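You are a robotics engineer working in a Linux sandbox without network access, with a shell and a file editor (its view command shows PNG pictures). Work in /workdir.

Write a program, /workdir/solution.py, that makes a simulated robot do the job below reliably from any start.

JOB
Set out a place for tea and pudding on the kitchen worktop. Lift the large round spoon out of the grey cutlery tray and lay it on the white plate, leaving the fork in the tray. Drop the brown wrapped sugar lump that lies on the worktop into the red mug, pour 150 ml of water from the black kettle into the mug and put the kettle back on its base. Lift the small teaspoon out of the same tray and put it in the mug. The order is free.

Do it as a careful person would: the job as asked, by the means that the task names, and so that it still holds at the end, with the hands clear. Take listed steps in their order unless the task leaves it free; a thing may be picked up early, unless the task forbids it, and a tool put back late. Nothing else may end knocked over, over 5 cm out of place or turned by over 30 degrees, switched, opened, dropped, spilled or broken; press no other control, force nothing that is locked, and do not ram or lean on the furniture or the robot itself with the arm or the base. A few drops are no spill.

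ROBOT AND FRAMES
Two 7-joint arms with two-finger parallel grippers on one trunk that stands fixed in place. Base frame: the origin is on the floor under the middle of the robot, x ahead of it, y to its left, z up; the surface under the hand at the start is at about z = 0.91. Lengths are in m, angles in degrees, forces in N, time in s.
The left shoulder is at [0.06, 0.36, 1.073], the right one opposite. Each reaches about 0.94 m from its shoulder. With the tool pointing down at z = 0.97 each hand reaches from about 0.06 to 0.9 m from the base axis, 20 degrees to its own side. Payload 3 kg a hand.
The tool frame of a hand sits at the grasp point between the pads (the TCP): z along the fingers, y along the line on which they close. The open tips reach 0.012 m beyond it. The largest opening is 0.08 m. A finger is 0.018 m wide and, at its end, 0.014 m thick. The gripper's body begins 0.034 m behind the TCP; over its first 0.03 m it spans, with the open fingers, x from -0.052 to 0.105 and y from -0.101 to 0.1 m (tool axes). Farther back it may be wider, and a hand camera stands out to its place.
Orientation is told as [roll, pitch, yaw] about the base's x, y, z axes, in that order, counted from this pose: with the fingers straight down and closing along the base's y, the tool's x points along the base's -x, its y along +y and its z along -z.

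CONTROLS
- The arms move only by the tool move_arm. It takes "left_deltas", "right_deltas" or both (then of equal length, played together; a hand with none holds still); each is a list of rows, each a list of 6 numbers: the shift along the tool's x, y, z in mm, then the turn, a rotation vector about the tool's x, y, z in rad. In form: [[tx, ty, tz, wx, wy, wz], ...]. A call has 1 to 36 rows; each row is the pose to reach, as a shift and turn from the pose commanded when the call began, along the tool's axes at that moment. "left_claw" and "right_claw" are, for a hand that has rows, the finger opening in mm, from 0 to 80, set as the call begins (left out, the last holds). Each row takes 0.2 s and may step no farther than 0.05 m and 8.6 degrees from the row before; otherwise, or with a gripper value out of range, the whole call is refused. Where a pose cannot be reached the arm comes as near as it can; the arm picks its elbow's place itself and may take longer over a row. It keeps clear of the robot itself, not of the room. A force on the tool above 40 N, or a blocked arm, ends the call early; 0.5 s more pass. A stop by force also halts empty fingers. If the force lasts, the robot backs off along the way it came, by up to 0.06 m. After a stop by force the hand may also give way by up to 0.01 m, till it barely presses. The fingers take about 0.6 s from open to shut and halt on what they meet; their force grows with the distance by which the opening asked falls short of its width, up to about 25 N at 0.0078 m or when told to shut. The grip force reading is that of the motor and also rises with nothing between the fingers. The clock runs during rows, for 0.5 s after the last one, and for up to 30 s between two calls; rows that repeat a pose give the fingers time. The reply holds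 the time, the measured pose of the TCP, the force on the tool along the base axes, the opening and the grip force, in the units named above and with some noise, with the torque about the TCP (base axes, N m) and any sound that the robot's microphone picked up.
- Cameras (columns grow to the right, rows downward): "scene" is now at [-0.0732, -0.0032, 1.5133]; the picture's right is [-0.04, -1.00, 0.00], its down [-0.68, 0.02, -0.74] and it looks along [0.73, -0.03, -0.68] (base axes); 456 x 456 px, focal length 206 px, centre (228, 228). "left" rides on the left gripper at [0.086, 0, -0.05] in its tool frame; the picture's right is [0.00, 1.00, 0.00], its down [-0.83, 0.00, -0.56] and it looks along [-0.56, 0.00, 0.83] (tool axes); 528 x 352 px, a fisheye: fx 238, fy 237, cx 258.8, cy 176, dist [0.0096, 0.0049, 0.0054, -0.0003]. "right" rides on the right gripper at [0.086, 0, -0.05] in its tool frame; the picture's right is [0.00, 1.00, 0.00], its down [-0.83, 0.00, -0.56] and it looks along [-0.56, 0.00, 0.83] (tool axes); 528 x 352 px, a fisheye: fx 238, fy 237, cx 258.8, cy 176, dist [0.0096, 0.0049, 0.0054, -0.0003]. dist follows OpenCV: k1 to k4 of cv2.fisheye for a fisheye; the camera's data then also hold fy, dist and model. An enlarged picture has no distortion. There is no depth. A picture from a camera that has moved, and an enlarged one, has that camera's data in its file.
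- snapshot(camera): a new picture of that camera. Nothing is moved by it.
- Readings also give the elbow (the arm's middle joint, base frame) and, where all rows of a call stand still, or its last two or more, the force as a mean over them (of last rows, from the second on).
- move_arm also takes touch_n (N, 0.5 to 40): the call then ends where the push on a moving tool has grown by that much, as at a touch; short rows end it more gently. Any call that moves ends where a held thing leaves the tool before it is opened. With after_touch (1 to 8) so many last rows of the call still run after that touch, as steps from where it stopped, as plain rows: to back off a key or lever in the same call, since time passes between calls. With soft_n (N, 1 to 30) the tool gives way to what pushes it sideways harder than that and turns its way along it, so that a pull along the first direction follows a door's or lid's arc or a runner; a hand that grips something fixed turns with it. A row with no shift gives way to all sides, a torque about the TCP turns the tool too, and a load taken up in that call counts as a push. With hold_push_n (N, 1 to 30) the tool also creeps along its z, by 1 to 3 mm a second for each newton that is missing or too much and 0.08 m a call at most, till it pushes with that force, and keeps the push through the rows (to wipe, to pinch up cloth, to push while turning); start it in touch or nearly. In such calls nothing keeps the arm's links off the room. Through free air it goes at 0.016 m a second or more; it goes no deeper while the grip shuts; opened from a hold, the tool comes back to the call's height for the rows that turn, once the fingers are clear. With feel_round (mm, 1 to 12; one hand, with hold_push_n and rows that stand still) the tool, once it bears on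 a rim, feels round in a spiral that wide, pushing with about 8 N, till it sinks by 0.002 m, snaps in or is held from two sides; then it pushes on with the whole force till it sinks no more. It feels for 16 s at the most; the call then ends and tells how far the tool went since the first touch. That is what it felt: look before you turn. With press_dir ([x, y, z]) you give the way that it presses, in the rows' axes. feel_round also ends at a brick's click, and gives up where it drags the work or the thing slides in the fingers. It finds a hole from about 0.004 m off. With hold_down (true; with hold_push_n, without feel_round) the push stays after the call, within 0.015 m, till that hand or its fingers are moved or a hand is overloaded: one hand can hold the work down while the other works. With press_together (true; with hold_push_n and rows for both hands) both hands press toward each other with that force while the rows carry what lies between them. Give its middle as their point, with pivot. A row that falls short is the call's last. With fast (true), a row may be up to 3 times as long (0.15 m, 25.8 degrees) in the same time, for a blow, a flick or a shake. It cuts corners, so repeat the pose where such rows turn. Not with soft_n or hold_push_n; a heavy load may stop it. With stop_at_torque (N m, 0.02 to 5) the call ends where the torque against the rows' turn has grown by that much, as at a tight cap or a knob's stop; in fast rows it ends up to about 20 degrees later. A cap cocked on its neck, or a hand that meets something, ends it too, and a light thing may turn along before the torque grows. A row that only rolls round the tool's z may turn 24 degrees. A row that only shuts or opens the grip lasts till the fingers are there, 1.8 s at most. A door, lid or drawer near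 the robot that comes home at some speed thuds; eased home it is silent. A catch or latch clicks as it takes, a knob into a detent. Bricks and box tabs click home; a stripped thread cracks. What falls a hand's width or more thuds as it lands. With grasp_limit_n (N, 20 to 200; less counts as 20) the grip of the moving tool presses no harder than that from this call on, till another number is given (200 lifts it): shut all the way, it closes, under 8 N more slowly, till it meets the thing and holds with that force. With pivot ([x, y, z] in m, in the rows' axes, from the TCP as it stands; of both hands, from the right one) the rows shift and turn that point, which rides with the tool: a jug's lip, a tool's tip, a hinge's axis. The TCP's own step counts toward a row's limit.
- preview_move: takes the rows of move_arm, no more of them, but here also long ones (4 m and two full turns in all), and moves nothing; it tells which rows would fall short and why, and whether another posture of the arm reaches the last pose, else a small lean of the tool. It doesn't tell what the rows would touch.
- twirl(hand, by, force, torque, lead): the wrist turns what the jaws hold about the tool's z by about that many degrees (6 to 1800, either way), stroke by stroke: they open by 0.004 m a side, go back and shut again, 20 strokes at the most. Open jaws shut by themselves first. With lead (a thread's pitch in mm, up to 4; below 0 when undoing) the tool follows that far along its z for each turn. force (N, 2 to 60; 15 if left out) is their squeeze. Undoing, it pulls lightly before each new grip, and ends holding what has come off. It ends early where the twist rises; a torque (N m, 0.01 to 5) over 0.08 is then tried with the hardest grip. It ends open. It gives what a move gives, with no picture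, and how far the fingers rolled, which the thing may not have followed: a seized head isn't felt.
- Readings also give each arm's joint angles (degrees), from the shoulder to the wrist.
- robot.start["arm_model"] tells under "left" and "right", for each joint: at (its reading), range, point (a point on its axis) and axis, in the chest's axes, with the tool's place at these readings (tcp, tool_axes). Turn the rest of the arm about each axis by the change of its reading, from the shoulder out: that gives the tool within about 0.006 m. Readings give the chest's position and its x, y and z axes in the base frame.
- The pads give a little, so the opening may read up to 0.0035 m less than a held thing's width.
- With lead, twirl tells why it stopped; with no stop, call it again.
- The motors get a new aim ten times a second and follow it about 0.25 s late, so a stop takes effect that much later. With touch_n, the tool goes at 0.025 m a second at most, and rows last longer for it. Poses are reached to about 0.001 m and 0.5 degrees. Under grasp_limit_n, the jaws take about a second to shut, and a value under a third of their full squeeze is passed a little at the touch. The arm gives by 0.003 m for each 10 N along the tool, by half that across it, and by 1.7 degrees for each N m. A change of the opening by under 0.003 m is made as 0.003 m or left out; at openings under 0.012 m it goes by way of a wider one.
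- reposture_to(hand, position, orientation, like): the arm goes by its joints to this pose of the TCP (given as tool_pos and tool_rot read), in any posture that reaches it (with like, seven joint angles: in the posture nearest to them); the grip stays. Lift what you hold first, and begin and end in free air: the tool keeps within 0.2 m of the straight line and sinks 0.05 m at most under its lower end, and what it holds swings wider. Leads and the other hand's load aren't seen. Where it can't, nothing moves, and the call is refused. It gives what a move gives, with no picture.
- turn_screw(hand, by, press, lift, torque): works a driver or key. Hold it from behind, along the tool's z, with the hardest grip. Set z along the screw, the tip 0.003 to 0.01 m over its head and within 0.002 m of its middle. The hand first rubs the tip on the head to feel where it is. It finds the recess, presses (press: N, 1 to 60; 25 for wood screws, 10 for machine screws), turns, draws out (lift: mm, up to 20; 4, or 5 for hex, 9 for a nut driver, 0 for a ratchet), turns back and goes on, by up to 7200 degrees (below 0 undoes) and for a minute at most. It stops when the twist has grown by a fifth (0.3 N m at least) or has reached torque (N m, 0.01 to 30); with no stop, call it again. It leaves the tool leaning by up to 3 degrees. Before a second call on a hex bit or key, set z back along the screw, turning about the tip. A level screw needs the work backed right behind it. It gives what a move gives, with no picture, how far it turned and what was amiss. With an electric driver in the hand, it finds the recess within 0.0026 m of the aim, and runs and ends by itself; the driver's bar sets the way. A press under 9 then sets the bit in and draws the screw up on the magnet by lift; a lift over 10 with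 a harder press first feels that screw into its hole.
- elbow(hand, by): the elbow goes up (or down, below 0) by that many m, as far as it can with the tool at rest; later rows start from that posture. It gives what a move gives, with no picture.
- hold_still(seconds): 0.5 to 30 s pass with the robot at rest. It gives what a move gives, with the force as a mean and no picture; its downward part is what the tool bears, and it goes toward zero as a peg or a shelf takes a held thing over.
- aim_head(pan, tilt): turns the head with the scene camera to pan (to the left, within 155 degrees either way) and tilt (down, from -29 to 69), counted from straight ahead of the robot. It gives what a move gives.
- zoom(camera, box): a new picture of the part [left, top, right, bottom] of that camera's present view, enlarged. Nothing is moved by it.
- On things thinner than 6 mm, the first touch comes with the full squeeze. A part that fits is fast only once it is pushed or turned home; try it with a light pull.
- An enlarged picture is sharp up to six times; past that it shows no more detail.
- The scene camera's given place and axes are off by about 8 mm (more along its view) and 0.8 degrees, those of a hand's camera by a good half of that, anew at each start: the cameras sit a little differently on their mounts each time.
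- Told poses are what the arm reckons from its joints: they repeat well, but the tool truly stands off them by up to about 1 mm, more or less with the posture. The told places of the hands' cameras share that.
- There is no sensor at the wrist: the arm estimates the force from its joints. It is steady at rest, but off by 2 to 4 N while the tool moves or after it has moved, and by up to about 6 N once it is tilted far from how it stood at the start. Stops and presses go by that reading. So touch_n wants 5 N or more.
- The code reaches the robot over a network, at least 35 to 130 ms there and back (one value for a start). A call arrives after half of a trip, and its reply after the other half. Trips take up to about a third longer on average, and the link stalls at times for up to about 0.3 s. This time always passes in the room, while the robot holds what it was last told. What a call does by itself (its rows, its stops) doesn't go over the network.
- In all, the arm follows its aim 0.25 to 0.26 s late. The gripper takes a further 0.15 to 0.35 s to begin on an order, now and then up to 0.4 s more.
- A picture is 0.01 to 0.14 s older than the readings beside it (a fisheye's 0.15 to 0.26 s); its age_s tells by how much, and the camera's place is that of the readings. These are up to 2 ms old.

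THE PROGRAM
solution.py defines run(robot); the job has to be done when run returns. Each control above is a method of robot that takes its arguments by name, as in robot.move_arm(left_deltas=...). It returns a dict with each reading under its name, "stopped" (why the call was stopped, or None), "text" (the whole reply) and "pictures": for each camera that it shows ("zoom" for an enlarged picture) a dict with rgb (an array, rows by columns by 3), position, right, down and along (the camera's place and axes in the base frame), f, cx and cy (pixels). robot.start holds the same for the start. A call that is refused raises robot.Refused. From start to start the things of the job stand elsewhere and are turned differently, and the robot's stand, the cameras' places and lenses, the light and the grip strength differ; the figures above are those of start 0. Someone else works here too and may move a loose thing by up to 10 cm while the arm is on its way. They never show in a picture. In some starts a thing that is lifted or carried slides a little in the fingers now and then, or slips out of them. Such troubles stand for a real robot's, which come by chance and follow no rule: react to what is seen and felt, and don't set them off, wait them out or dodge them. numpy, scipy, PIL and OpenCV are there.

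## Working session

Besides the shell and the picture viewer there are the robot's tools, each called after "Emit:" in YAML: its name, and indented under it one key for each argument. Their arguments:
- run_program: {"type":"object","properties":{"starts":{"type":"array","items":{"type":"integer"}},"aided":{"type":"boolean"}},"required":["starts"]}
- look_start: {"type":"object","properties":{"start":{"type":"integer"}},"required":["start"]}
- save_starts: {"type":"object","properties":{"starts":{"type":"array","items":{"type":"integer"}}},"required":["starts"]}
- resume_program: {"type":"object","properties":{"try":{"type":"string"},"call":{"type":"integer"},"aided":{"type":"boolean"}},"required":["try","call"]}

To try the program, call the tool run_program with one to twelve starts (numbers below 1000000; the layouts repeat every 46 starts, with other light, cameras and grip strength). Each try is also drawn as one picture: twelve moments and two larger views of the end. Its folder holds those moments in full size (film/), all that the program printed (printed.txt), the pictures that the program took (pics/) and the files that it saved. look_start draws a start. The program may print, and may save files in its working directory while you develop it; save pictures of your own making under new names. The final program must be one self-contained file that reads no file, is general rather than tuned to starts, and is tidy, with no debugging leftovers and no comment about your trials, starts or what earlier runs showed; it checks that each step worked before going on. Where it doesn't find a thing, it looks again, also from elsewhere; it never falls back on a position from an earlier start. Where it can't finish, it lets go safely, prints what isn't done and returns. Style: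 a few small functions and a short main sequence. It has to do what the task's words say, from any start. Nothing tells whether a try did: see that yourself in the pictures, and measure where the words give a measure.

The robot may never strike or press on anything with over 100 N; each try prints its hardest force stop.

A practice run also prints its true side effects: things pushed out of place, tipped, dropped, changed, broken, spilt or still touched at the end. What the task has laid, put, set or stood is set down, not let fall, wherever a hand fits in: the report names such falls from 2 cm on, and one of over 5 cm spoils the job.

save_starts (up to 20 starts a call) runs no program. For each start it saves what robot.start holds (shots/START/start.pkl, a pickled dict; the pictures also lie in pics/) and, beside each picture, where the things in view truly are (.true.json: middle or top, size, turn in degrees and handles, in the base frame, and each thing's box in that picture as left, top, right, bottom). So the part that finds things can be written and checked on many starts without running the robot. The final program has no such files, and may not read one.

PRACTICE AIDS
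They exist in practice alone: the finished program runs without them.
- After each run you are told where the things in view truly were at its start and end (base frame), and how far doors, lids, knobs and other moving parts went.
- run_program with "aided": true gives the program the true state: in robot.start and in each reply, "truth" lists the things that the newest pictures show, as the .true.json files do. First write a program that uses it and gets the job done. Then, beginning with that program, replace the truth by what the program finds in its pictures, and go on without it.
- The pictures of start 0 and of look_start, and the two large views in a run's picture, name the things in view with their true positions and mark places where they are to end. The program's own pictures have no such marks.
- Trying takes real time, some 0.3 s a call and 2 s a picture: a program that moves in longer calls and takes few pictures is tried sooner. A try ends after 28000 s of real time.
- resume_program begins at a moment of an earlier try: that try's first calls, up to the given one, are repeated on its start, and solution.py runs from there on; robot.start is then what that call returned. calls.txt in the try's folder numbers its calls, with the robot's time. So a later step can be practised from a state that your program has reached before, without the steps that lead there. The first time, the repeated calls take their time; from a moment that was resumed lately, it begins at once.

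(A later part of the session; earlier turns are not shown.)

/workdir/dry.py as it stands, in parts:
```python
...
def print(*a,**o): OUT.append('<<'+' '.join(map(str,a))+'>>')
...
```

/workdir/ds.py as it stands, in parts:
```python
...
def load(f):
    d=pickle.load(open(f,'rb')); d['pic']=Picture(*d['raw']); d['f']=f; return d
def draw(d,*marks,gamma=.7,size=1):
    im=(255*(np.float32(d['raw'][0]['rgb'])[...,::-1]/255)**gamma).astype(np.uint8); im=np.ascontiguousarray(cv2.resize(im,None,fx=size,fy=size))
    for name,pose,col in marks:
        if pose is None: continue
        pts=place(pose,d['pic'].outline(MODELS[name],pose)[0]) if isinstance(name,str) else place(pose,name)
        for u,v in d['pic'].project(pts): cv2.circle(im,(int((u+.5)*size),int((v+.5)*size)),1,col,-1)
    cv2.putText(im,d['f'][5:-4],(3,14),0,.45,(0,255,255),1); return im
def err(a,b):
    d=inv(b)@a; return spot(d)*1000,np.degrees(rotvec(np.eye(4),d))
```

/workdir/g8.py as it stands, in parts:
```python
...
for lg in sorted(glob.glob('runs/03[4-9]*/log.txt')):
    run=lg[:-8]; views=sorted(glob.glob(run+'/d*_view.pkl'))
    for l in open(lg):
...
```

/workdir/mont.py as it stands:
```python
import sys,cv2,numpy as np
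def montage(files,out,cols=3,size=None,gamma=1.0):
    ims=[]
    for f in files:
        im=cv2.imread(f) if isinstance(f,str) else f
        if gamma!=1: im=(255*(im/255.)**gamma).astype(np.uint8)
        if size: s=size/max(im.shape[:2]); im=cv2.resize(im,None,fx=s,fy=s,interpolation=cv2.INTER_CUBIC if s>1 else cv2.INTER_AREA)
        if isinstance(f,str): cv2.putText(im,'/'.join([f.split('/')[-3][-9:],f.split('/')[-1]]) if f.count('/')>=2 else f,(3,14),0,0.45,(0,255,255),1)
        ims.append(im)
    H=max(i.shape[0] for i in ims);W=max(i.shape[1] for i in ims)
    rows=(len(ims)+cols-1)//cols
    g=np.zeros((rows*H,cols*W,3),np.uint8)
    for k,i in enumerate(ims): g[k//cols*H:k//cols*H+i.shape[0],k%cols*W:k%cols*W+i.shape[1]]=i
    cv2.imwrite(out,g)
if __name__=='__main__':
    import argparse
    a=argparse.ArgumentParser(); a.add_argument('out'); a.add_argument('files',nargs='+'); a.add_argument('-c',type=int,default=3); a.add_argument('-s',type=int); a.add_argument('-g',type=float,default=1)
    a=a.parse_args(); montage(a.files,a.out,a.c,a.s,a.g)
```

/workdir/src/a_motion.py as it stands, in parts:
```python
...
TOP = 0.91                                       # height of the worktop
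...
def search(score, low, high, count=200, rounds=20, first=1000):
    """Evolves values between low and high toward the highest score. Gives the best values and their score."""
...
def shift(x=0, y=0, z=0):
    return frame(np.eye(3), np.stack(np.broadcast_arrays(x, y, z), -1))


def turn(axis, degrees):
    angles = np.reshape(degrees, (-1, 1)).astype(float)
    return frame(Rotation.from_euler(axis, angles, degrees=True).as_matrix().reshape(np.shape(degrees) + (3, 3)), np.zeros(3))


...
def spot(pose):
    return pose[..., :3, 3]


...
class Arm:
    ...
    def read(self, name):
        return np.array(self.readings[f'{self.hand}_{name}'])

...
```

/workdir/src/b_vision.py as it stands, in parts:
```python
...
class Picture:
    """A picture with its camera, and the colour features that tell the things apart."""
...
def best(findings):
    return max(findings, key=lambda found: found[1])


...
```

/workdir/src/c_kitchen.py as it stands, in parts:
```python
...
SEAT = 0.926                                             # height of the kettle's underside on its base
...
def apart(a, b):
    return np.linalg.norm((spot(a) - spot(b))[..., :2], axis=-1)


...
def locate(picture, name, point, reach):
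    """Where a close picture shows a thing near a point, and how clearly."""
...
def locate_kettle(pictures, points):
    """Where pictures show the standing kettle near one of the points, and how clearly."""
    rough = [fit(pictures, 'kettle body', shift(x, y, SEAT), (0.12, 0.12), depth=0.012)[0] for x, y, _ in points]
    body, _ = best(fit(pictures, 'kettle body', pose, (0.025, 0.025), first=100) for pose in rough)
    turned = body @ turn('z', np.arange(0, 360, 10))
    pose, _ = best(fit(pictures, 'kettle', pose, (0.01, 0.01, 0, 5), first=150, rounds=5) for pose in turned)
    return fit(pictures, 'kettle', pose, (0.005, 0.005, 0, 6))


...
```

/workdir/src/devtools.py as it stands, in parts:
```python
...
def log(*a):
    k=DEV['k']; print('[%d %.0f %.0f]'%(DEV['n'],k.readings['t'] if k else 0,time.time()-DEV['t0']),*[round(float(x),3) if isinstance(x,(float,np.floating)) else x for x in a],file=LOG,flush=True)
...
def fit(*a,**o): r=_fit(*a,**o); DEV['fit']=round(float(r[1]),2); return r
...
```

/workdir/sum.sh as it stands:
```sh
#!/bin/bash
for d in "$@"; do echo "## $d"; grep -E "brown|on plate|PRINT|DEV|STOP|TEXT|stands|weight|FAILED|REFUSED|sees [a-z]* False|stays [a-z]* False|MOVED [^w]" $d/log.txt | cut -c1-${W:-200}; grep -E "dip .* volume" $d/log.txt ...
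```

View /workdir/mine/i1.png

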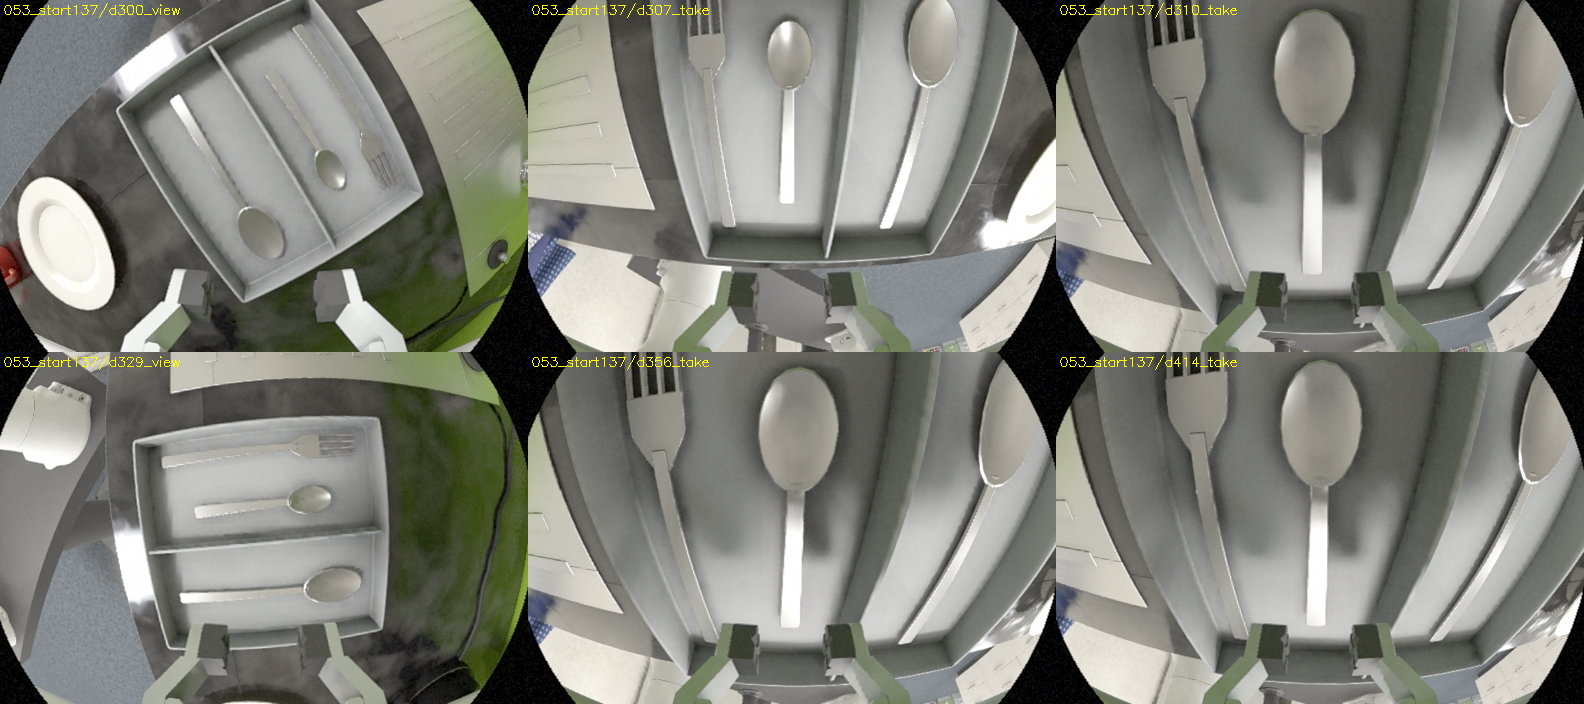

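```bash
cd /workdir; cat > k1.py <<'E'
import glob,re,sys
for f in sorted(glob.glob('runs/0[345]*/log.txt')):
    L=open(f).read().split('\n')
    for i,l in enumerate(L):
        m=re.search(r'choose handle the (teaspoon|spoon) (\w+) \[.*?\] \[(.*?)\]',l)
        if not m: continue
        nxt=[]
        for x in L[i+1:i+22]:
            if 'choose handle' in x or '===' in x: break
            nxt.append(x)
        t=[x for x in nxt if 'touch ' in x]; g=[x for x in nxt if 'grip ' in x]; s=[x for x in nxt if 'left the tool' in x or 'slipped' in x]
        if not t or not g: continue
        print(f[5:-8].ljust(13),m[1].ljust(8),m[2][0],' '.join(m[3].split(', ')[:3]).ljust(20),t[0].split('touch ')[1].replace('short by',''),g[0].split()[-1],s[0].split('] ')[1][:36] if s else '')
E
python3 k1.py | sort -k2,2 -s | cut -c1-140 | awk 'NR<=200'
```

```text
031_start3    spoon    l 0.01 0.0 -3.27       True  [0.7 0.3 7.2] z 0.928 0.009 
034_start2    spoon    r 0.01 -0.0 1.98       True  [-0.2  0.   5.7] z 0.926 0.0089 
034_start5    spoon    l 0.02 0.0 -1.12       True  [-0.2 -0.7  8.7] z 0.927 0.0088 
036_start4    spoon    l 0.01 -0.0 3.01       True  [-0.2 -0.2  6.9] z 0.928 0.0088 
036_start9    spoon    l 0.01 -0.0 1.28       True  [-0.3  0.2  6.9] z 0.927 0.0089 
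038_start1    spoon    l 0.02 -0.0 0.83       True  [-0.2 -0.8  7.2] z 0.928 0.0087 
038_start6    spoon    l 0.01 -0.0 0.71       True  [-0.6  0.2  7.3] z 0.928 0.0088 
040_start3    spoon    l 0.01 -0.0 -2.19      True  [0.3 0.4 6.1] z 0.927 0.009 
043_start0    spoon    l 0.02 -0.0 -1.14      True  [-0.1 -0.   8.1] z 0.927 0.009 
043_start7    spoon    l 0.01 0.0 -1.62       True  [ 0.2 -0.3  5.2] z 0.927 0.0088 
043_start8    spoon    l 0.01 -0.0 -1.05      True  [-0.1 -0.2  8. ] z 0.928 0.0088 
031_start3    teaspoon l -0.04 0.0 9.67       True  [-0.9  0.3  7.5] z 0.928 0.009 
034_start2    teaspoon r -0.04 0.0 16.25      True  [-2.2 -0.1  7.4] z 0.928 0.0089 
034_start5    teaspoon r -0.04 0.0 9.7        True  [-2.3 -0.5  9.1] z 0.928 0.0088 
036_start4    teaspoon l -0.04 -0.0 8.18      True  [-1.4  0.1  8.5] z 0.928 0.0088 
036_start9    teaspoon r -0.04 0.0 6.35       True  [-0.4  0.4  7.5] z 0.928 0.0089 
038_start1    teaspoon r -0.04 0.0 19.89      True  [-3.1 -0.3  9.1] z 0.932 0.0087 
038_start6    teaspoon l -0.04 -0.0 5.71      True  [-0.2 -0.1  6.5] z 0.927 0.0088 
040_start3    teaspoon l -0.04 0.0 10.11      True  [-0.9 -0.   7.4] z 0.928 0.009 
043_start0    teaspoon l -0.04 0.0 14.09      True  [-2.8  0.3 10.6] z 0.93 0.0088 
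043_start7    teaspoon l -0.04 0.0 15.94      True  [-2.3  0.1  7.2] z 0.929 0.0088 
043_start8    teaspoon r -0.04 0.0 13.98      True  [-1.   0.2  8.6] z 0.929 0.0088 STOP move_arm stopped in row 4 (righ
043_start8    teaspoon r -0.04 -0.0 11.88     True  [-2.1 -0.1  9.5] z 0.929 0.0088 
037_start13   spoon    l 0.01 -0.0 3.82       True  [-0.6 -0.5  7.7] z 0.928 0.009 
037_start21   spoon    l 0.02 -0.0 -1.71      True  [ 0.9 -0.1  7. ] z 0.928 0.0088 
037_start31   spoon    l 0.02 0.0 -0.65       True  [ 0.5 -0.2  7.6] z 0.927 0.0088 
037_start42   spoon    l 0.01 -0.0 0.33       True  [ 0.1 -0.5  8. ] z 0.927 0.0088 
038_start31   spoon    l 0.02 0.0 -0.51       True  [-0.  -0.4  7.4] z 0.927 0.0088 
038_start45   spoon    l 0.01 0.0 -1.43       True  [ 0.1 -0.3  7.1] z 0.927 0.0087 
039_start31   spoon    l 0.01 0.0 -1.84       True  [0.3 0.  8.4] z 0.928 0.0088 
039_start45   spoon    l 0.02 0.0 -2.96       True  [0.3 0.1 6.9] z 0.928 0.0087 
040_start17   spoon    l 0.01 -0.0 -0.84      True  [0.9 0.3 6.7] z 0.926 0.009 
042_start12   spoon    l 0.01 0.0 -0.91       True  [0.  0.3 6.8] z 0.926 0.009 
042_start25   spoon    l 0.02 -0.0 -1.18      True  [-0.4 -0.   6.7] z 0.927 0.0089 
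042_start27   spoon    l 0.02 -0.0 -1.89      True  [-0.3 -0.7  7.4] z 0.928 0.009 
042_start30   spoon    l 0.01 0.0 -1.24       True  [-0.  -0.2  7.5] z 0.928 0.0089 
042_start36   spoon    l 0.02 -0.0 2.01       True  [-0.2 -0.2  7. ] z 0.928 0.0087 
042_start40   spoon    r 0.01 0.0 -1.28       True  [-0.5 -0.1  6.6] z 0.927 0.009 
043_start10   spoon    l 0.01 -0.0 1.12       True  [-0.4 -0.4  7.5] z 0.927 0.0088 
043_start11   spoon    l 0.01 -0.0 1.23       True  [-0.   0.1  6.3] z 0.928 0.009 
043_start14   spoon    r 0.02 -0.0 1.56       True  [-0.5  0.6  6.6] z 0.927 0.009 
043_start22   spoon    l 0.02 0.0 -2.29       True  [-0.   0.1  8. ] z 0.928 0.009 
043_start25   spoon    l 0.02 0.0 0.22        True  [-0.1  0.1  6.4] z 0.927 0.0089 
049_start11   spoon    l 0.01 -0.0 -0.11      True  [0.  0.2 7.6] z 0.928 0.009 
049_start14   spoon    l 0.01 -0.0 -1.27      True  [-0.4 -0.4  7.5] z 0.927 0.009 
049_start15   spoon    l 0.01 0.0 -2.26       True  [0.  0.6 7.6] z 0.928 0.0087 
049_start16   spoon    l 0.01 0.0 -1.38       True  [0.3 0.  6.3] z 0.928 0.0086 
049_start18   spoon    l 0.01 0.0 -0.24       True  [0.1 0.2 8.1] z 0.927 0.0088 
049_start19   spoon    l 0.02 -0.0 0.47       True  [ 0.1 -0.2  5.6] z 0.927 0.0088 STOP move_arm stopped in row 7 (left
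049_start19   spoon    l 0.01 -0.0 0.7        True  [ 0.1 -0.4  7.1] z 0.927 0.0088 
049_start20   spoon    l 0.02 -0.0 0.73       True  [ 0.1 -0.4  7.6] z 0.927 0.009 
049_start23   spoon    l 0.02 -0.0 2.59       True  [-0.3 -0.3  7.3] z 0.928 0.009 
053_start35   spoon    l 0.01 -0.0 3.77       True  [-0.3 -0.1  7.9] z 0.927 0.0089 
053_start37   spoon    l 0.02 -0.0 -1.17      True  [ 0.6 -0.6  8.4] z 0.928 0.0087 
053_start38   spoon    l 0.02 0.0 1.31        True  [0.3 0.1 8.2] z 0.928 0.009 
053_start39   spoon    l 0.01 -0.0 1.41       True  [-0.4 -0.4  7.6] z 0.928 0.009 
053_start45   spoon    l 0.01 -0.0 1.2        True  [-0.4 -0.   7.9] z 0.928 0.0087 
037_start13   teaspoon r -0.04 -0.0 9.23      True  [-1.5 -0.1  7.4] z 0.927 0.009 
037_start21   teaspoon r -0.04 -0.0 14.2      True  [-2.2  0.6  9. ] z 0.929 0.0088 
037_start31   teaspoon r -0.04 -0.0 6.31      True  [-0.6  0.1  9.1] z 0.929 0.0088 
037_start42   teaspoon r -0.04 -0.0 11.66     True  [-2.5  0.2 16.2] z 0.934 0.0 
037_start42   teaspoon l -0.04 0.0 4.24       True  [-0.2  0.8  9.1] z 0.928 0.0088 
038_start31   teaspoon r -0.04 -0.0 7.22      True  [-2.1  0.1  9.1] z 0.928 0.0088 
039_start31   teaspoon r -0.04 -0.0 14.87     True  [-3.5 -0.1 15.1] z 0.934 0.0 
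039_start31   teaspoon r -0.04 -0.0 13.11     True  [-1.9 -0.3  8.5] z 0.929 0.0088 
040_start17   teaspoon r -0.04 0.0 15.56      True  [-2.8 -0.2 10. ] z 0.929 0.0088 
040_start31   teaspoon r -0.04 0.0 15.07      True  [-2.3  0.5  9.2] z 0.929 0.0086 
042_start12   teaspoon r -0.03 0.0 25.0       True  [-3.2  0.8  7.4] z 0.929 0.009 
042_start25   teaspoon l -0.04 -0.0 9.26      True  [-0.7  0.6  7.4] z 0.927 0.0089 
042_start27   teaspoon r -0.04 0.0 17.41      True  [-2.2 -0.3  7.2] z 0.928 0.0086 
042_start30   teaspoon l -0.04 0.0 11.25      True  [-1.8 -0.2  8.7] z 0.928 0.0089 
042_start36   teaspoon r -0.04 -0.0 10.26     True  [-1.6  0.2  8.9] z 0.929 0.0087 
042_start40   teaspoon r -0.03 0.0 25.0       True  [-2.6  0.2  7.5] z 0.929 0.009 
043_start10   teaspoon l -0.04 0.0 9.83       True  [-1.4  0.1  8.7] z 0.928 0.0088 
043_start11   teaspoon l -0.04 0.0 14.7       True  [-1.6  0.1  7.8] z 0.928 0.009 STOP move_arm stopped in row 4 (left
043_start11   teaspoon l -0.04 -0.0 15.16     True  [-1.8 -0.4  7.6] z 0.928 0.009 
043_start14   teaspoon r -0.04 0.0 15.68      True  [-2.3 -0.3  9.5] z 0.929 0.0088 STOP move_arm stopped in row 6 (righ
043_start14   teaspoon r -0.04 -0.01 13.02    True  [-7.8  0.5 30.4] z 0.951 0.0 
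043_start14   teaspoon r -0.04 -0.01 14.29    True  [-7.2 -0.3 30.7] z 0.951 0.0 
043_start14   teaspoon r -0.04 -0.01 14.9     True  [-7.3  0.5 29.9] z 0.951 0.0 
043_start14   teaspoon r -0.04 -0.0 10.45     True  [-5.2  0.1 30.4] z 0.951 0.0 
043_start22   teaspoon r -0.04 -0.0 10.27     True  [-1.7  0.6  8.7] z 0.928 0.009 
043_start25   teaspoon l -0.04 -0.0 11.81     True  [-1.4  0.2  7.5] z 0.928 0.0089 
047_start16   teaspoon l -0.04 0.0 2.32       True  [0.  0.2 8.1] z 0.928 0.0086 
047_start18   teaspoon l -0.04 -0.0 10.1      True  [-1.2 -0.2 10. ] z 0.928 0.0088 
048_start16   teaspoon l -0.03 0.0 22.99      True  [-2.7  0.5  7.7] z 0.929 0.0086 
048_start18   teaspoon l -0.04 -0.0 5.57      True  [-0.8 -0.5  9.1] z 0.928 0.0088 
048_start18   teaspoon l -0.04 0.0 8.05       True  [-1.   0.3  9.8] z 0.929 0.0088 
048_start19   teaspoon l -0.04 -0.0 15.46     True  [-0.  -0.1  9.4] z 0.932 0.0 
048_start19   teaspoon l -0.04 -0.0 17.4      True  [-1.9 -0.5  8.5] z 0.929 0.0086 
048_start19   teaspoon l -0.04 0.0 21.13      True  [-2.1 -0.1  7.2] z 0.928 0.0086 
048_start20   teaspoon l -0.04 0.0 11.11      True  [-1.2 -0.2  8.3] z 0.928 0.009 
049_start11   teaspoon l -0.04 0.0 14.87      True  [-2.4  0.6  7.6] z 0.928 0.009 
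049_start14   teaspoon r -0.04 0.0 16.39      True  [-2.4 -0.1  9. ] z 0.929 0.0088 
049_start15   teaspoon r -0.04 0.0 16.96      True  [-2.4  0.4  6.5] z 0.927 0.0087 
049_start16   teaspoon l -0.03 0.0 23.15      True  [-4.1  0.2  8.3] z 0.931 0.0086 
049_start18   teaspoon l -0.04 0.0 12.41      True  [-2.  -0.2  9.6] z 0.929 0.0088 
049_start19   teaspoon l -0.04 0.0 12.17      True  [-0.8 -0.3  8.3] z 0.929 0.0088 
049_start20   teaspoon l -0.04 0.0 9.74       True  [-1.3 -0.3  9. ] z 0.929 0.009 
049_start23   teaspoon l -0.04 -0.0 12.36     True  [-2.3  0.2  9.3] z 0.929 0.009 
053_start35   teaspoon l -0.04 0.0 9.92       True  [-1.4  0.1  9.3] z 0.929 0.0089 
053_start37   teaspoon l -0.04 0.0 11.2       True  [-1.4 -0.8  9.8] z 0.929 0.0087 
053_start38   teaspoon r -0.04 0.0 14.76      True  [-1.9  0.2  7.8] z 0.928 0.0086 
053_start39   teaspoon l -0.04 -0.0 10.69     True  [-1.1  0.1  6.7] z 0.928 0.009 
053_start45   teaspoon l -0.03 0.0 0.37       True  [-0.6 -0.4  7.8] z 0.927 0.0087 
053_start137  spoon    l 0.01 0.0 0.79        True  [0.2 0.3 7.5] z 0.927 0.0089 
053_start259  spoon    l 0.02 0.0 -3.44       True  [ 0.7 -0.5  7.5] z 0.928 0.0088 
053_start263  spoon    l 0.02 -0.0 3.68       True  [-0.6  0.2  7.7] z 0.928 0.0086 
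053_start137  teaspoon l -0.03 -0.0 0.57      True  [-0.1 -0.3 11.3] z 0.93 0.0089 STOP move_arm stopped in row 4 (left
053_start137  teaspoon l -0.03 0.0 0.0        True  [-0.1 -0.2  9.6] z 0.928 0.0089 STOP move_arm stopped in row 4 (left
053_start137  teaspoon l -0.03 0.01 0.07      True  [ 0.1 -0.3  8.8] z 0.927 0.0089 STOP move_arm stopped in row 4 (left
053_start137  teaspoon l -0.03 -0.0 0.0       True  [-0.2 -0.   8.3] z 0.927 0.0089 
053_start259  teaspoon r -0.04 0.0 14.33      True  [-2.   0.1  9.6] z 0.93 0.0086 
053_start263  teaspoon r -0.03 -0.0 24.51     True  [-2.7 -0.6  7.8] z 0.929 0.0086 
```

```bash
cd /workdir; export OMP_NUM_THREADS=1 OPENBLAS_NUM_THREADS=1; cat ds.py; cat > k2.py <<'E'
from ds import *
for f in sorted(glob.glob('runs/0[45]*/d*_take.pkl')):
    d=pickle.load(open(f,'rb')); P=d['poses']; T=d['true']
    if 'sugar' not in P or T.get('sugar') is None: continue
    p=Picture(*d['raw'])
    hand=d['camera']; tl=d['tools'][hand]
    if np.linalg.norm(spot(tl)-spot(P['sugar']))>.125 or apart(tl,P['sugar'])>.06: continue
    (a,sa),(b,sb)=[locate(p,'sugar',spot(P['sugar']),r) for r in (.009,.12)]
    print(f[5:].ljust(30),'h %.3f'%(spot(tl)[2]-TOP),'here %.2f any %.2f'%(sa,sb),'any off %.0f'%(1000*apart(b,P['sugar'])),'true off %.0f'%(1000*apart(T['sugar'],P['sugar'])),flush=True)
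E
python3 k2.py > mine/k2.txt 2>&1; wc -l mine/k2.txt; awk '$7-$5>0.06 || $13>8 || $5<0.4' mine/k2.txt
```

```text
import glob,pickle,sys,time,numpy as np,cv2
from mont import montage
for f in ('a_motion','b_vision','c_kitchen','d_job','e_kettle'): exec(open(f'src/{f}.py').read())
np.set_printoptions(suppress=True,precision=1,linewidth=220)
def load(f):
    d=pickle.load(open(f,'rb')); d['pic']=Picture(*d['raw']); d['f']=f; return d
def draw(d,*marks,gamma=.7,size=1):
    im=(255*(np.float32(d['raw'][0]['rgb'])[...,::-1]/255)**gamma).astype(np.uint8); im=np.ascontiguousarray(cv2.resize(im,None,fx=size,fy=size))
    for name,pose,col in marks:
        if pose is None: continue
        pts=place(pose,d['pic'].outline(MODELS[name],pose)[0]) if isinstance(name,str) else place(pose,name)
        for u,v in d['pic'].project(pts): cv2.circle(im,(int((u+.5)*size),int((v+.5)*size)),1,col,-1)
    cv2.putText(im,d['f'][5:-4],(3,14),0,.45,(0,255,255),1); return im
def err(a,b):
    d=inv(b)@a; return spot(d)*1000,np.degrees(rotvec(np.eye(4),d))
84 mine/k2.txt
042_start12/d242_take.pkl      h 0.047 here 0.46 any 0.58 any off 25 true off 1
042_start25/d241_take.pkl      h 0.113 here 0.29 any 0.29 any off 1 true off 2
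042_start25/d244_take.pkl      h 0.048 here 0.00 any 0.11 any off 46 true off 2
042_start25/d268_take.pkl      h 0.112 here 0.04 any 0.06 any off 88 true off 2
042_start25/d292_take.pkl      h 0.113 here 0.21 any 0.21 any off 1 true off 2
042_start25/d295_take.pkl      h 0.048 here 0.01 any 0.14 any off 59 true off 2
042_start25/d316_take.pkl      h 0.112 here 0.25 any 0.25 any off 1 true off 2
042_start25/d319_take.pkl      h 0.048 here 0.00 any 0.12 any off 69 true off 2
042_start25/d344_take.pkl      h 0.113 here 0.33 any 0.33 any off 1 true off 2
042_start25/d347_take.pkl      h 0.047 here 0.04 any 0.10 any off 64 true off 2
042_start40/d227_take.pkl      h 0.113 here 0.13 any 0.31 any off 118 true off 1
042_start40/d251_take.pkl      h 0.112 here 0.26 any 0.26 any off 4 true off 1
042_start40/d254_take.pkl      h 0.048 here 0.07 any 0.14 any off 72 true off 1
042_start40/d276_take.pkl      h 0.113 here 0.19 any 0.25 any off 121 true off 1
042_start40/d279_take.pkl      h 0.047 here 0.08 any 0.18 any off 57 true off 1
042_start40/d302_take.pkl      h 0.113 here 0.18 any 0.27 any off 124 true off 1
042_start40/d305_take.pkl      h 0.047 here 0.12 any 0.15 any off 75 true off 1
043_start0/d239_take.pkl       h 0.107 here 0.66 any 0.74 any off 11 true off 2
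043_start11/d266_take.pkl      h 0.113 here 0.17 any 0.30 any off 80 true off 2
043_start11/d269_take.pkl      h 0.048 here 0.08 any 0.26 any off 52 true off 2
049_start11/d227_take.pkl      h 0.113 here 0.15 any 0.36 any off 94 true off 1
049_start11/d230_take.pkl      h 0.048 here 0.09 any 0.23 any off 58 true off 1
049_start16/d239_take.pkl      h 0.046 here 0.46 any 0.64 any off 12 true off 3
049_start16/d270_take.pkl      h 0.046 here 0.52 any 0.60 any off 13 true off 3
049_start20/d238_take.pkl      h 0.047 here 0.61 any 0.69 any off 11 true off 2
053_start37/d239_take.pkl      h 0.105 here 0.65 any 0.73 any off 10 true off 2
053_start37/d242_take.pkl      h 0.047 here 0.55 any 0.71 any off 14 true off 2
053_start37/d277_take.pkl      h 0.047 here 0.13 any 0.58 any off 80 true off 86
053_start39/d240_take.pkl      h 0.048 here 0.69 any 0.76 any off 9 true off 2
```

```bash
cd /workdir; W=250 ./sum.sh runs/053_start259 runs/053_start263 runs/053_start35 runs/053_start39; cat runs/050_start263/printed.txt runs/050_start259/printed.txt; awk -F'[][ ]' '$2>=60 && $2<=90' runs/053_start38/log.txt | cut -c1-260
```

```text
## runs/053_start259
[129 267 321] weight -1.7 -12.7
[237 452 1039] stands [-3.5  1.3  0.5] [-0.4 -1.2 -0.3]
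[285 543 1137] brown 0.289
[319 609 1213] MOVED teaspoon [0.485, -0.193, 0.98] [0.475, -0.198, 0.976] 20.0 22.0 tool at 0.055
[398 745 1343] on plate 0.79 0.008
74.5/3.5:0 78.0/3.5:0 81.5/3.5:0 85.0/3.5:0 88.5/3.5:0 92.0/3.5:0 95.5/3.5:30 96.7/3.9:62 97.9/4.2:98 98.6/4.1:130 97.8/2.4:145 97.1/1.3:154 
## runs/053_start263
[105 204 268] weight -0.5 -13.3
[197 362 926] stands [-1.7  0.3  1.9] [-0.4 -0.6 -0.1]
[233 422 996] brown 0.297
[262 479 1064] MOVED teaspoon [0.518, -0.181, 0.983] [0.509, -0.19, 0.973] 24.0 32.0 tool at 0.049
[331 602 1209] on plate 0.767 0.014
74.5/3.5:0 78.0/3.5:0 81.5/3.5:0 85.0/3.5:0 88.5/3.5:21 90.3/4.8:64 90.7/4.1:94 92.0/4.5:130 90.9/2.5:145 90.2/1.4:156 
## runs/053_start35
[129 249 302] weight 1.1 -11.3
[213 389 916] stands [-0.7 -2.4 -0.1] [ 0.4 -0.6  0.2]
[261 472 1013] brown 0.272
[292 534 1090] MOVED teaspoon [0.557, -0.11, 0.985] [0.563, -0.12, 0.972] 79.0 96.0 tool at 0.059
[369 670 1240] on plate 0.808 0.017
74.5/3.5:0 78.0/3.5:0 81.5/3.5:0 85.0/3.5:2 88.5/3.5:43 89.0/2.9:77 90.0/3.0:107 90.6/2.8:133 89.9/1.4:147 
## runs/053_start39
[115 232 288] weight 0.8 -9.1
[207 389 937] stands [ 0.1 -0.5  0.2] [ 0.1 -0.  -0. ]
[251 466 1025] brown 0.219
[281 529 1099] MOVED teaspoon [0.543, -0.139, 0.991] [0.541, -0.15, 0.971] 72.0 62.0 tool at 0.067
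[363 679 1256] on plate 0.716 0.016
74.5/3.5:0 78.0/3.5:0 81.5/3.5:0 85.0/3.5:0 88.5/3.5:9 91.1/5.8:45 91.9/5.8:77 93.1/6.0:107 93.7/5.8:133 92.9/4.4:147 
stopped in row 14 (right hand): the arm was blocked; the commanded pose is now the measured one
the teaspoon has been moved
[64 119 168] kettle 0.59 err [11.2 -0.3  0. ] rot [  0.    0.  -17.3] z 0.926 base [0.81, -0.085, 0.921] true [808.7 -88.4 926. ]
[69 129 181] survey [0.89, 0.7, 0.64, 0.86] plate [ 3.4  2.4 -0. ] tray [ 1.8 -4.7 -0. ] sugar [  3.9 -11.3  -0. ] mug [2.3 2.7 0. ] kettle [11.2 -0.3  0. ]
[69 129 191] choose lift the kettle right [-0.11, 1.53] [6.17, 104.87, 1.0, 0.05, -0.02, 0.06] 10s
[74 146 201] PRINT stopped in row 8 (right hand): the force on the tool changed by as much as was asked; the commanded pose now lies on the row's line, as far along as the tool got
[82 157 214] survey [0.89, 0.7, 0.6, 0.86] plate [ 3.4  2.4 -0. ] tray [ 1.8 -4.7 -0. ] sugar [  3.9 -11.3  -0. ] mug [2.3 2.7 0. ] kettle [15.2 -0.5  0. ]
[85 162 220] sees mug True [0.73] err [-1.  -0.1  0. ] rot [0. 0. 1.]
[86 162 221] MOVED mug [0.487, -0.204, 0.956] [0.454, -0.274, 0.956] 61.0 61.0 tool at 0.108
[87 164 223] MOVED mug [0.454, -0.274, 0.956] [0.449, -0.284, 0.956] 61.0 61.0 tool at 0.457
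```

```bash
cd /workdir; export OMP_NUM_THREADS=1 OPENBLAS_NUM_THREADS=1; grep -E "\] kettle|choose (pour|turn|lift)" runs/053_start38/log.txt | cut -c1-200; grep -hE "\] kettle [0-9]" runs/0[45]*/log.txt | awk '{print $5}' | sort -n | uniq -c | tr '\n' ' '; ls runs/053_start38/*.pkl | head -16 | xargs -n1 basename | tr '\n' ' '; grep -HE "\] kettle [0-9]" runs/0[45]*/log.txt | sed -E 's/.*runs.([^/]*).*kettle ([0-9.]+) err.*rot \[([^]]*)\].*/\1 \2 \3/' | awk '($5>5||$5<-5)'
```

```text
[15 14 26] survey [0.89, 0.7, 0.62, 0.85] plate [ 3.4  2.4 -0. ] tray [ 1.8 -4.7 -0. ] sugar [  3.9 -11.3  -0. ] mug [-1.3 -5.2 -0. ] kettle [12.8 14.1  0. ]
[46 69 93] kettle 0.65 err [-2.1 -4.8  0. ] rot [0.  0.  2.6] z 0.926 base [0.81, -0.085, 0.921] true [810.2 -85.3 925.9]
[46 69 114] choose pour right [-0.09, 1.53] [161.98, 4.94, 99.69, 0.97, 0.03, 0.0, 0.02] 21s
[46 69 122] choose turn the kettle right [-0.06, 1.28] [-103.39, 33.96, 41.0, 1.5, -0.01] 8s
[64 119 168] kettle 0.59 err [11.2 -0.3  0. ] rot [  0.    0.  -17.3] z 0.926 base [0.81, -0.085, 0.921] true [808.7 -88.4 926. ]
[69 129 181] survey [0.89, 0.7, 0.64, 0.86] plate [ 3.4  2.4 -0. ] tray [ 1.8 -4.7 -0. ] sugar [  3.9 -11.3  -0. ] mug [2.3 2.7 0. ] kettle [11.2 -0.3  0. ]
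[69 129 191] choose lift the kettle right [-0.11, 1.53] [6.17, 104.87, 1.0, 0.05, -0.02, 0.06] 10s
[82 157 214] survey [0.89, 0.7, 0.6, 0.86] plate [ 3.4  2.4 -0. ] tray [ 1.8 -4.7 -0. ] sugar [  3.9 -11.3  -0. ] mug [2.3 2.7 0. ] kettle [15.2 -0.5  0. ]
[94 174 243] kettle 0.58 err [11.2  1.6  0. ] rot [  0.    0.  -18.9] z 0.926 base [0.81, -0.085, 0.921] true [812.9 -88.3 926. ]
[94 174 252] choose pour right [-0.09, 1.54] [168.7, 2.62, 81.24, 1.0, -0.15, 0.03, 0.01] 8s
[100 193 267] survey [0.9, 0.7, 0.67, 0.85] plate [ 3.4  2.4 -0. ] tray [ 1.8 -4.7 -0. ] sugar [  3.9 -11.3  -0. ] mug [-2.7 -3.6 -0. ] kettle [11.2  1.6  0. ]
[103 195 271] survey [0.9, 0.7, 0.67, 0.85] plate [ 3.4  2.4 -0. ] tray [ 1.8 -4.7 -0. ] sugar [  3.9 -11.3  -0. ] mug [-2.7 -3.6 -0. ] kettle [11.2  1.6  0. ]
[135 248 328] kettle 0.6 err [ 4.3 -2.8  0. ] rot [ 0.   0.  -0.9] z 0.926 base [0.81, -0.085, 0.921] true [812.9 -88.3 926. ]
[135 248 336] choose pour right [-0.1, 1.54] [158.44, -2.91, 142.88, -1.0, -0.04, 0.05, 0.03] 8s
[135 248 339] choose turn the kettle right [1.56, 1.57] [-22.94, 56.48, -1.18, 1.11, 0.71] 3s
[151 289 372] kettle 0.65 err [2.8 2.1 0. ] rot [0.  0.  0.1] z 0.926 base [0.81, -0.085, 0.921] true [812.7 -86.8 926. ]
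[156 298 379] survey [0.89, 0.7, 0.61, 0.86] plate [ 3.4  2.4 -0. ] tray [ 1.8 -4.7 -0. ] sugar [  3.9 -11.3  -0. ] mug [2. 2. 0.] kettle [2.8 2.1 0. ]
[156 298 384] choose lift the kettle right [-0.11, 1.53] [1.96, 80.94, 1.0, 0.05, -0.08, 0.0] 5s
[272 506 1095] kettle 0.64 err [3.5 0.5 0. ] rot [0.  0.  0.7] z 0.926 base [0.81, -0.085, 0.921] true [810.5 -86.  926. ]
[278 518 1104] survey [0.89, 0.7, 0.59, 0.85] plate [ 3.4  2.4 -0. ] tray [ 1.8 -4.7 -0. ] sugar [  3.9 -11.3  -0. ] mug [2. 2. 0.] kettle [3.5 0.5 0. ]
[313 579 1169] survey [0.89, 0.7, 0.44, 0.85] plate [ 3.4  2.4 -0. ] tray [ 1.8 -4.7 -0. ] sugar NONE mug [-1.5 -0.8  0. ] kettle [3.5 0.5 0. ]
[349 649 1253] survey [0.89, 0.7, 0.43, 0.84] plate [ 3.4  2.4 -0. ] tray [ 0.6 -0.4  0. ] sugar NONE mug [2.  2.5 0. ] kettle [3.5 0.5 0. ]
[377 692 1304] survey [0.89, 0.7, 0.43, 0.81] plate [ 3.4  2.4 -0. ] tray [ 0.6 -0.4  0. ] sugar NONE mug [3.  1.7 0. ] kettle [3.5 0.5 0. ]
      1 0.56       1 0.58       1 0.59       2 0.6       6 0.61       8 0.62      19 0.63      25 0.64      29 0.65      11 0.66       7 0.67       7 0.68       4 0.69       2 0.7 d002_get_ready.pkl d004_get_ready.pkl d006_get_ready.pkl d015_survey.pkl d019_view.pkl d024_take.pkl d027_take.pkl d032_bring.pkl d038_view.pkl d042_view.pkl d046_view.pkl d060_view.pkl d064_view.pkl d069_survey.pkl d082_survey.pkl d085_view.pkl 043_start25 0.56   -0.    -0.  -178.9
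053_start38 0.59   0.    0.  -17.3
053_start38 0.58   0.    0.  -18.9
```

```bash
cd /workdir; export OMP_NUM_THREADS=1 OPENBLAS_NUM_THREADS=1; grep -E "\] kettle|choose (pour|turn|lift)|PRINT" runs/043_start25/log.txt | cut -c1-200; ls runs/043_start25/*view.pkl runs/053_start38/d0*view.pkl | head -24 | tr '\n' ' '; cat > k3.py <<'E'
from ds import *
ims=[]
for run,ns in (('053_start38',(60,64)),('053_start38',(90,94))):
    D=[load(glob.glob(f'runs/{run}/d{n:03d}_*.pkl')[0]) for n in ns]; T=D[1]['true']['kettle']; P=[d['pic'] for d in D]
    pose,sc=locate_kettle(P,[spot(D[0]['poses']['kettle'])]); T=shift(z=SEAT-spot(T)[2])@T
    print(run,sc,err(pose,T)); r,s=fit(P,'kettle',T,(.008,.008,0,4)); print(' from truth',s,err(r,T))
    for a in range(-30,31,5):
        r,s=fit(P,'kettle',T@turn('z',a),(.012,.012,0,1.5)); print('  ',a,round(s,3),err(r,T)[0])
    ims+=[draw(d,('kettle',pose,(0,0,255)),('kettle',T,(0,255,0)),gamma=.5,size=1.5) for d in D]
cv2.imwrite('mine/i1.png',np.vstack([np.hstack(ims[:2]),np.hstack(ims[2:])]))
E
python3 k3.py
```

```text
[17 18 24] survey [0.91, 0.69, 0.6, 0.85] plate [-0.8 -7.9  0. ] tray [ -5.4 -10.5   0. ] sugar [ 6.6 -4.7  0. ] mug [1.9 1.6 0. ] kettle [7.1 5.8 0. ]
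[33 48 51] PRINT the mug has been moved
[44 66 69] survey [0.91, 0.7, 0.6, 0.86] plate [-0.8 -7.9  0. ] tray [ -5.4 -10.5   0. ] sugar [ 6.6 -4.7  0. ] mug [4.7 3.5 0. ] kettle [7.1 5.8 0. ]
[96 161 154] kettle 0.65 err [ 1.5 -3.2  0. ] rot [0.  0.  1.7] z 0.926 base [0.86, 0.065, 0.921] true [860.2  64.7 925.9]
[96 161 160] choose pour right [1.44, 1.54] [180.59, -1.35, 157.56, -1.0, -0.05, 0.08, 0.03] 6s
[96 161 164] choose turn the kettle right [0.95, 1.27] [-80.06, 37.9, 45.52, 1.96, -0.63] 4s
[106 195 193] choose turn the kettle right [1.56, 1.57] [-22.34, 42.25, 7.15, -0.63, -0.46] 5s
[134 244 236] kettle 0.63 err [1.  1.8 0. ] rot [ 0.   0.  -1.4] z 0.926 base [0.86, 0.065, 0.921] true [858.7  66.6 925.9]
[142 260 249] survey [0.91, 0.7, 0.64, 0.88] plate [-0.8 -7.9  0. ] tray [ -5.4 -10.5   0. ] sugar [ 6.6 -4.7  0. ] mug [-0.  -0.6  0. ] kettle [1.  1.8 0. ]
[142 260 253] choose lift the kettle right [1.47, 1.52] [0.97, 146.55, 1.0, -0.08, 0.07, 0.01] 4s
[258 456 1096] kettle 0.56 err [10.7  7.7  0. ] rot [  -0.    -0.  -178.9] z 0.926 base [0.86, 0.065, 0.921] true [856.6  65.7 926. ]
[266 472 1110] survey [0.91, 0.69, 0.63, 0.87] plate [-0.8 -7.9  0. ] tray [ -5.4 -10.5   0. ] sugar [ 6.6 -4.7  0. ] mug [-0.  -0.6  0. ] kettle [10.7  7.7  0. ]
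[296 521 1168] survey [0.91, 0.7, 0.21, 0.87] plate [-0.8 -7.9  0. ] tray [ -5.4 -10.5   0. ] sugar NONE mug [-0.7  0.5  0. ] kettle [10.7  7.7  0. ]
[338 601 1259] survey [0.91, 0.69, 0.19, 0.84] plate [-0.8 -7.9  0. ] tray [-2.3 -1.4  0. ] sugar NONE mug [0.1 1.  0. ] kettle [10.7  7.7  0. ]
[375 680 1379] survey [0.91, 0.69, 0.39, 0.83] plate [-0.8 -7.9  0. ] tray [-2.3 -1.4  0. ] sugar NONE mug [-0.8  0.7  0. ] kettle [10.7  7.7  0. ]
runs/043_start25/d025_view.pkl runs/043_start25/d051_view.pkl runs/043_start25/d080_view.pkl runs/043_start25/d084_view.pkl runs/043_start25/d096_view.pkl runs/043_start25/d123_view.pkl runs/043_start25/d134_view.pkl runs/043_start25/d254_view.pkl runs/043_start25/d258_view.pkl runs/043_start25/d271_view.pkl runs/043_start25/d291_view.pkl runs/043_start25/d300_view.pkl runs/043_start25/d331_view.pkl runs/043_start25/d343_view.pkl runs/043_start25/d366_view.pkl runs/043_start25/d379_view.pkl runs/043_start25/d401_view.pkl runs/053_start38/d019_view.pkl runs/053_start38/d038_view.pkl runs/053_start38/d042_view.pkl runs/053_start38/d046_view.pkl runs/053_start38/d060_view.pkl runs/053_start38/d064_view.pkl runs/053_start38/d085_view.pkl 053_start38 0.5869272351264954 (array([11.3, -0.3,  0. ]), array([  0. ,   0. , -17.2]))
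 from truth 0.6236773729324341 (array([ 3.3, -1. ,  0. ]), array([0. , 0. , 0.5]))
   -30 0.569 [8.8 1.8 0. ]
   -25 0.573 [9.8 1.8 0. ]
   -20 0.592 [11.6  1.8  0. ]
   -15 0.588 [11.2 -0.7  0. ]
   -10 0.571 [11.8  0.5  0. ]
   -5 0.603 [7.3 2.3 0. ]
   0 0.624 [ 3.3 -1.   0. ]
   5 0.598 [ 5.4 -4.5  0. ]
   10 0.562 [13.  -4.9  0. ]
   15 0.562 [8.4 1.5 0. ]
   20 0.556 [10.9 -0.8  0. ]
   25 0.536 [11.2 -0.3  0. ]
   30 0.534 [9.7 1.5 0. ]
053_start38 0.5838796496391296 (array([11.2,  2. ,  0. ]), array([  0. ,   0. , -19.3]))
 from truth 0.6263731718063354 (array([ 3. , -0.9,  0. ]), array([ 0. ,  0. , -0.3]))
   -30 0.566 [ 3.7 -0.6  0. ]
   -25 0.568 [10.   2.8  0. ]
   -20 0.591 [11.   1.6  0. ]
   -15 0.577 [ 7.4 -3.8  0. ]
   -10 0.569 [10.6  1.9  0. ]
   -5 0.59 [7.1 1.5 0. ]
   0 0.626 [ 3.  -0.9  0. ]
   5 0.59 [ 6.2 -3.8  0. ]
   10 0.549 [8.3 1.7 0. ]
   15 0.561 [8.  1.5 0. ]
   20 0.545 [8.4 1.6 0. ]
   25 0.537 [ 3.4 -0.6  0. ]
   30 0.527 [ 4.3 -2.7  0. ]
```

View /workdir/mine/i1.png

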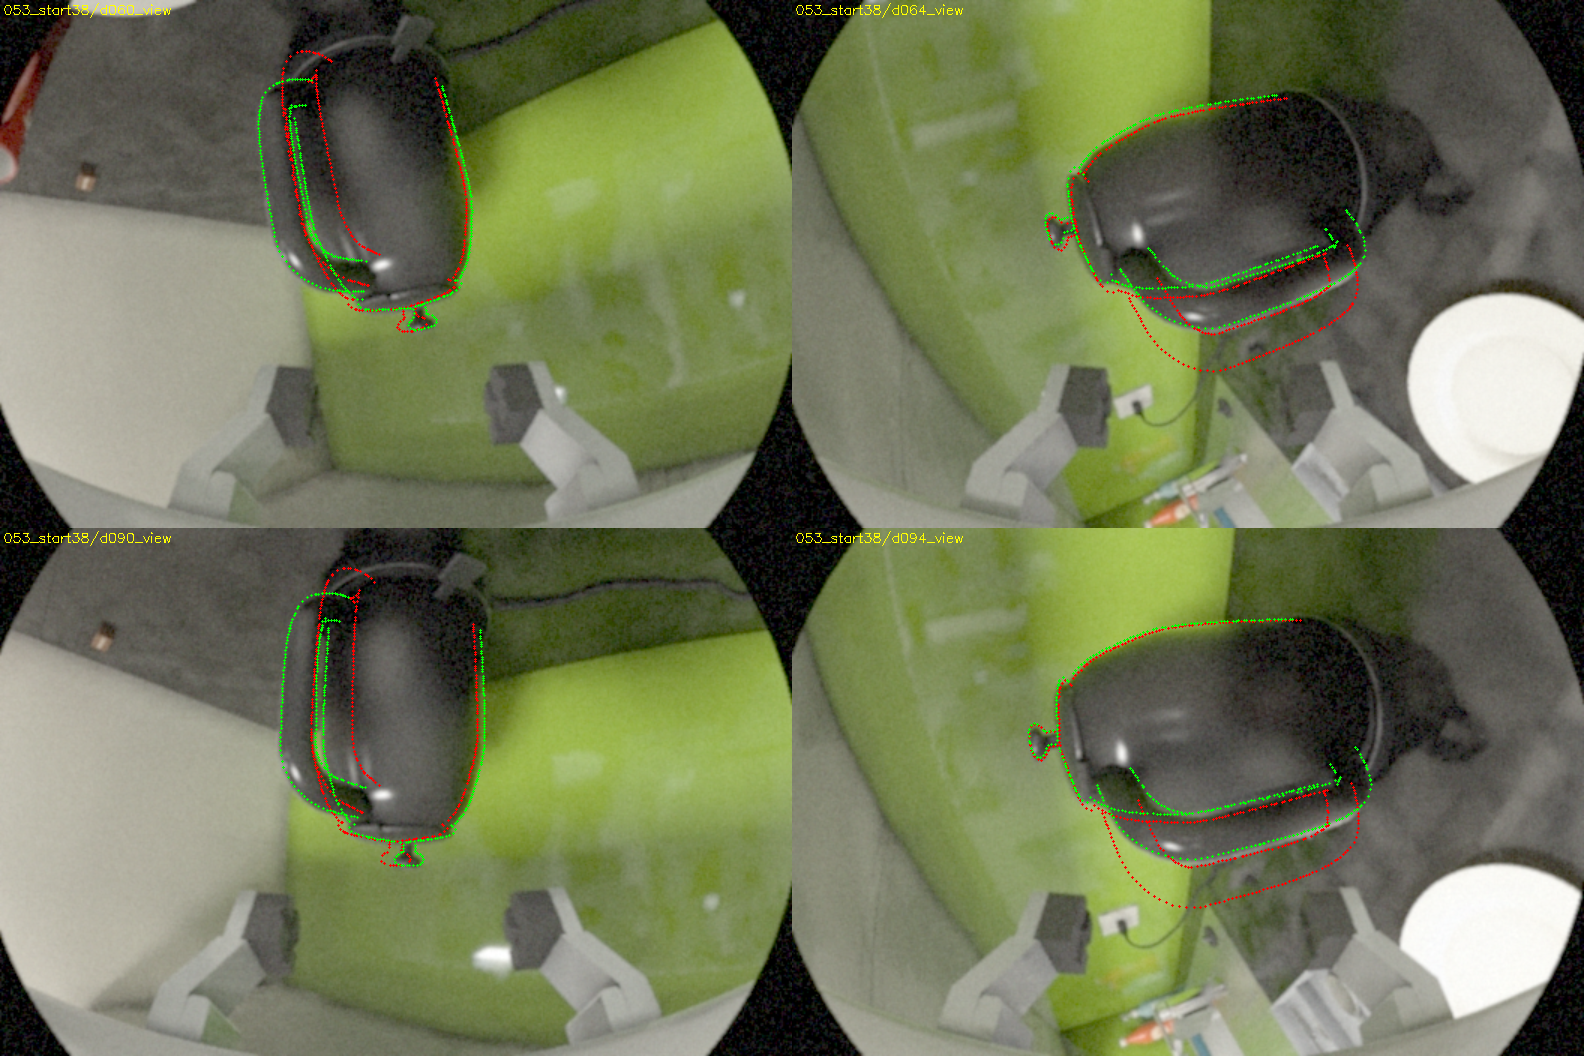

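```bash
cd /workdir; export OMP_NUM_THREADS=1 OPENBLAS_NUM_THREADS=1; nproc; cat > k4.py <<'E'
from ds import *
import re
from multiprocessing import Pool
def v2(pictures, points):
    rough = [fit(pictures, 'kettle body', shift(x, y, SEAT), (0.12, 0.12), depth=0.012)[0] for x, y, _ in points]
    body, _ = best(fit(pictures, 'kettle body', pose, (0.025, 0.025), first=100) for pose in rough)
    found = [fit(pictures, 'kettle', pose, (0.025, 0.025, 0, 5), first=200, rounds=7) for pose in body @ turn('z', np.arange(0, 360, 10))]
    found.sort(key=lambda f:-f[1])
    return best(fit(pictures, 'kettle', pose, (0.008, 0.008, 0, 6),first=200,rounds=14) for pose,_ in found[:5])
jobs=[]
for f in sorted(glob.glob('runs/0[345]*/log.txt')):
    run=f[:-8]; views=sorted(glob.glob(run+'/d*_view.pkl')); ns=[int(v.split('/d')[-1][:3]) for v in views]
    for l in open(f):
        m=re.match(r'\[(\d+) \d+ \d+\] kettle 0',l)
        if m and int(m[1]) in ns: i=ns.index(int(m[1])); jobs.append(views[i-1:i+1])
def work(fs):
    D=[load(f) for f in fs]; T=D[1]['true']['kettle']; P=[d['pic'] for d in D]
    if T is None or 'kettle' not in D[0]['poses']: return
    T=shift(z=SEAT-spot(T)[2])@T; pt=[spot(D[0]['poses']['kettle'])]; out=[]
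    for fn in (locate_kettle,v2):
        t=time.time(); pose,sc=fn(P,pt); e=err(pose,T); out+=[sc,np.linalg.norm(e[0]),np.linalg.norm(e[1]),time.time()-t]
    return fs[1],out,fit(P,'kettle',T,(.008,.008,0,4))[1]
print(len(jobs))
with Pool(4) as p: R=[r for r in p.map(work,jobs) if r]
A=np.array([r[1] for r in R]); print(np.round(A.mean(0),3).tolist())
for f,o,s in R:
    if o[2]>4 or o[6]>4 or s-o[4]>.008: print(f,np.round(o,2).tolist(),round(s,2))
E
time python3 k4.py
```

```text
1
168
Still running in the background as job /tmp/bash_jobs.1000/f5173dd34e87 (pid 13233).
```

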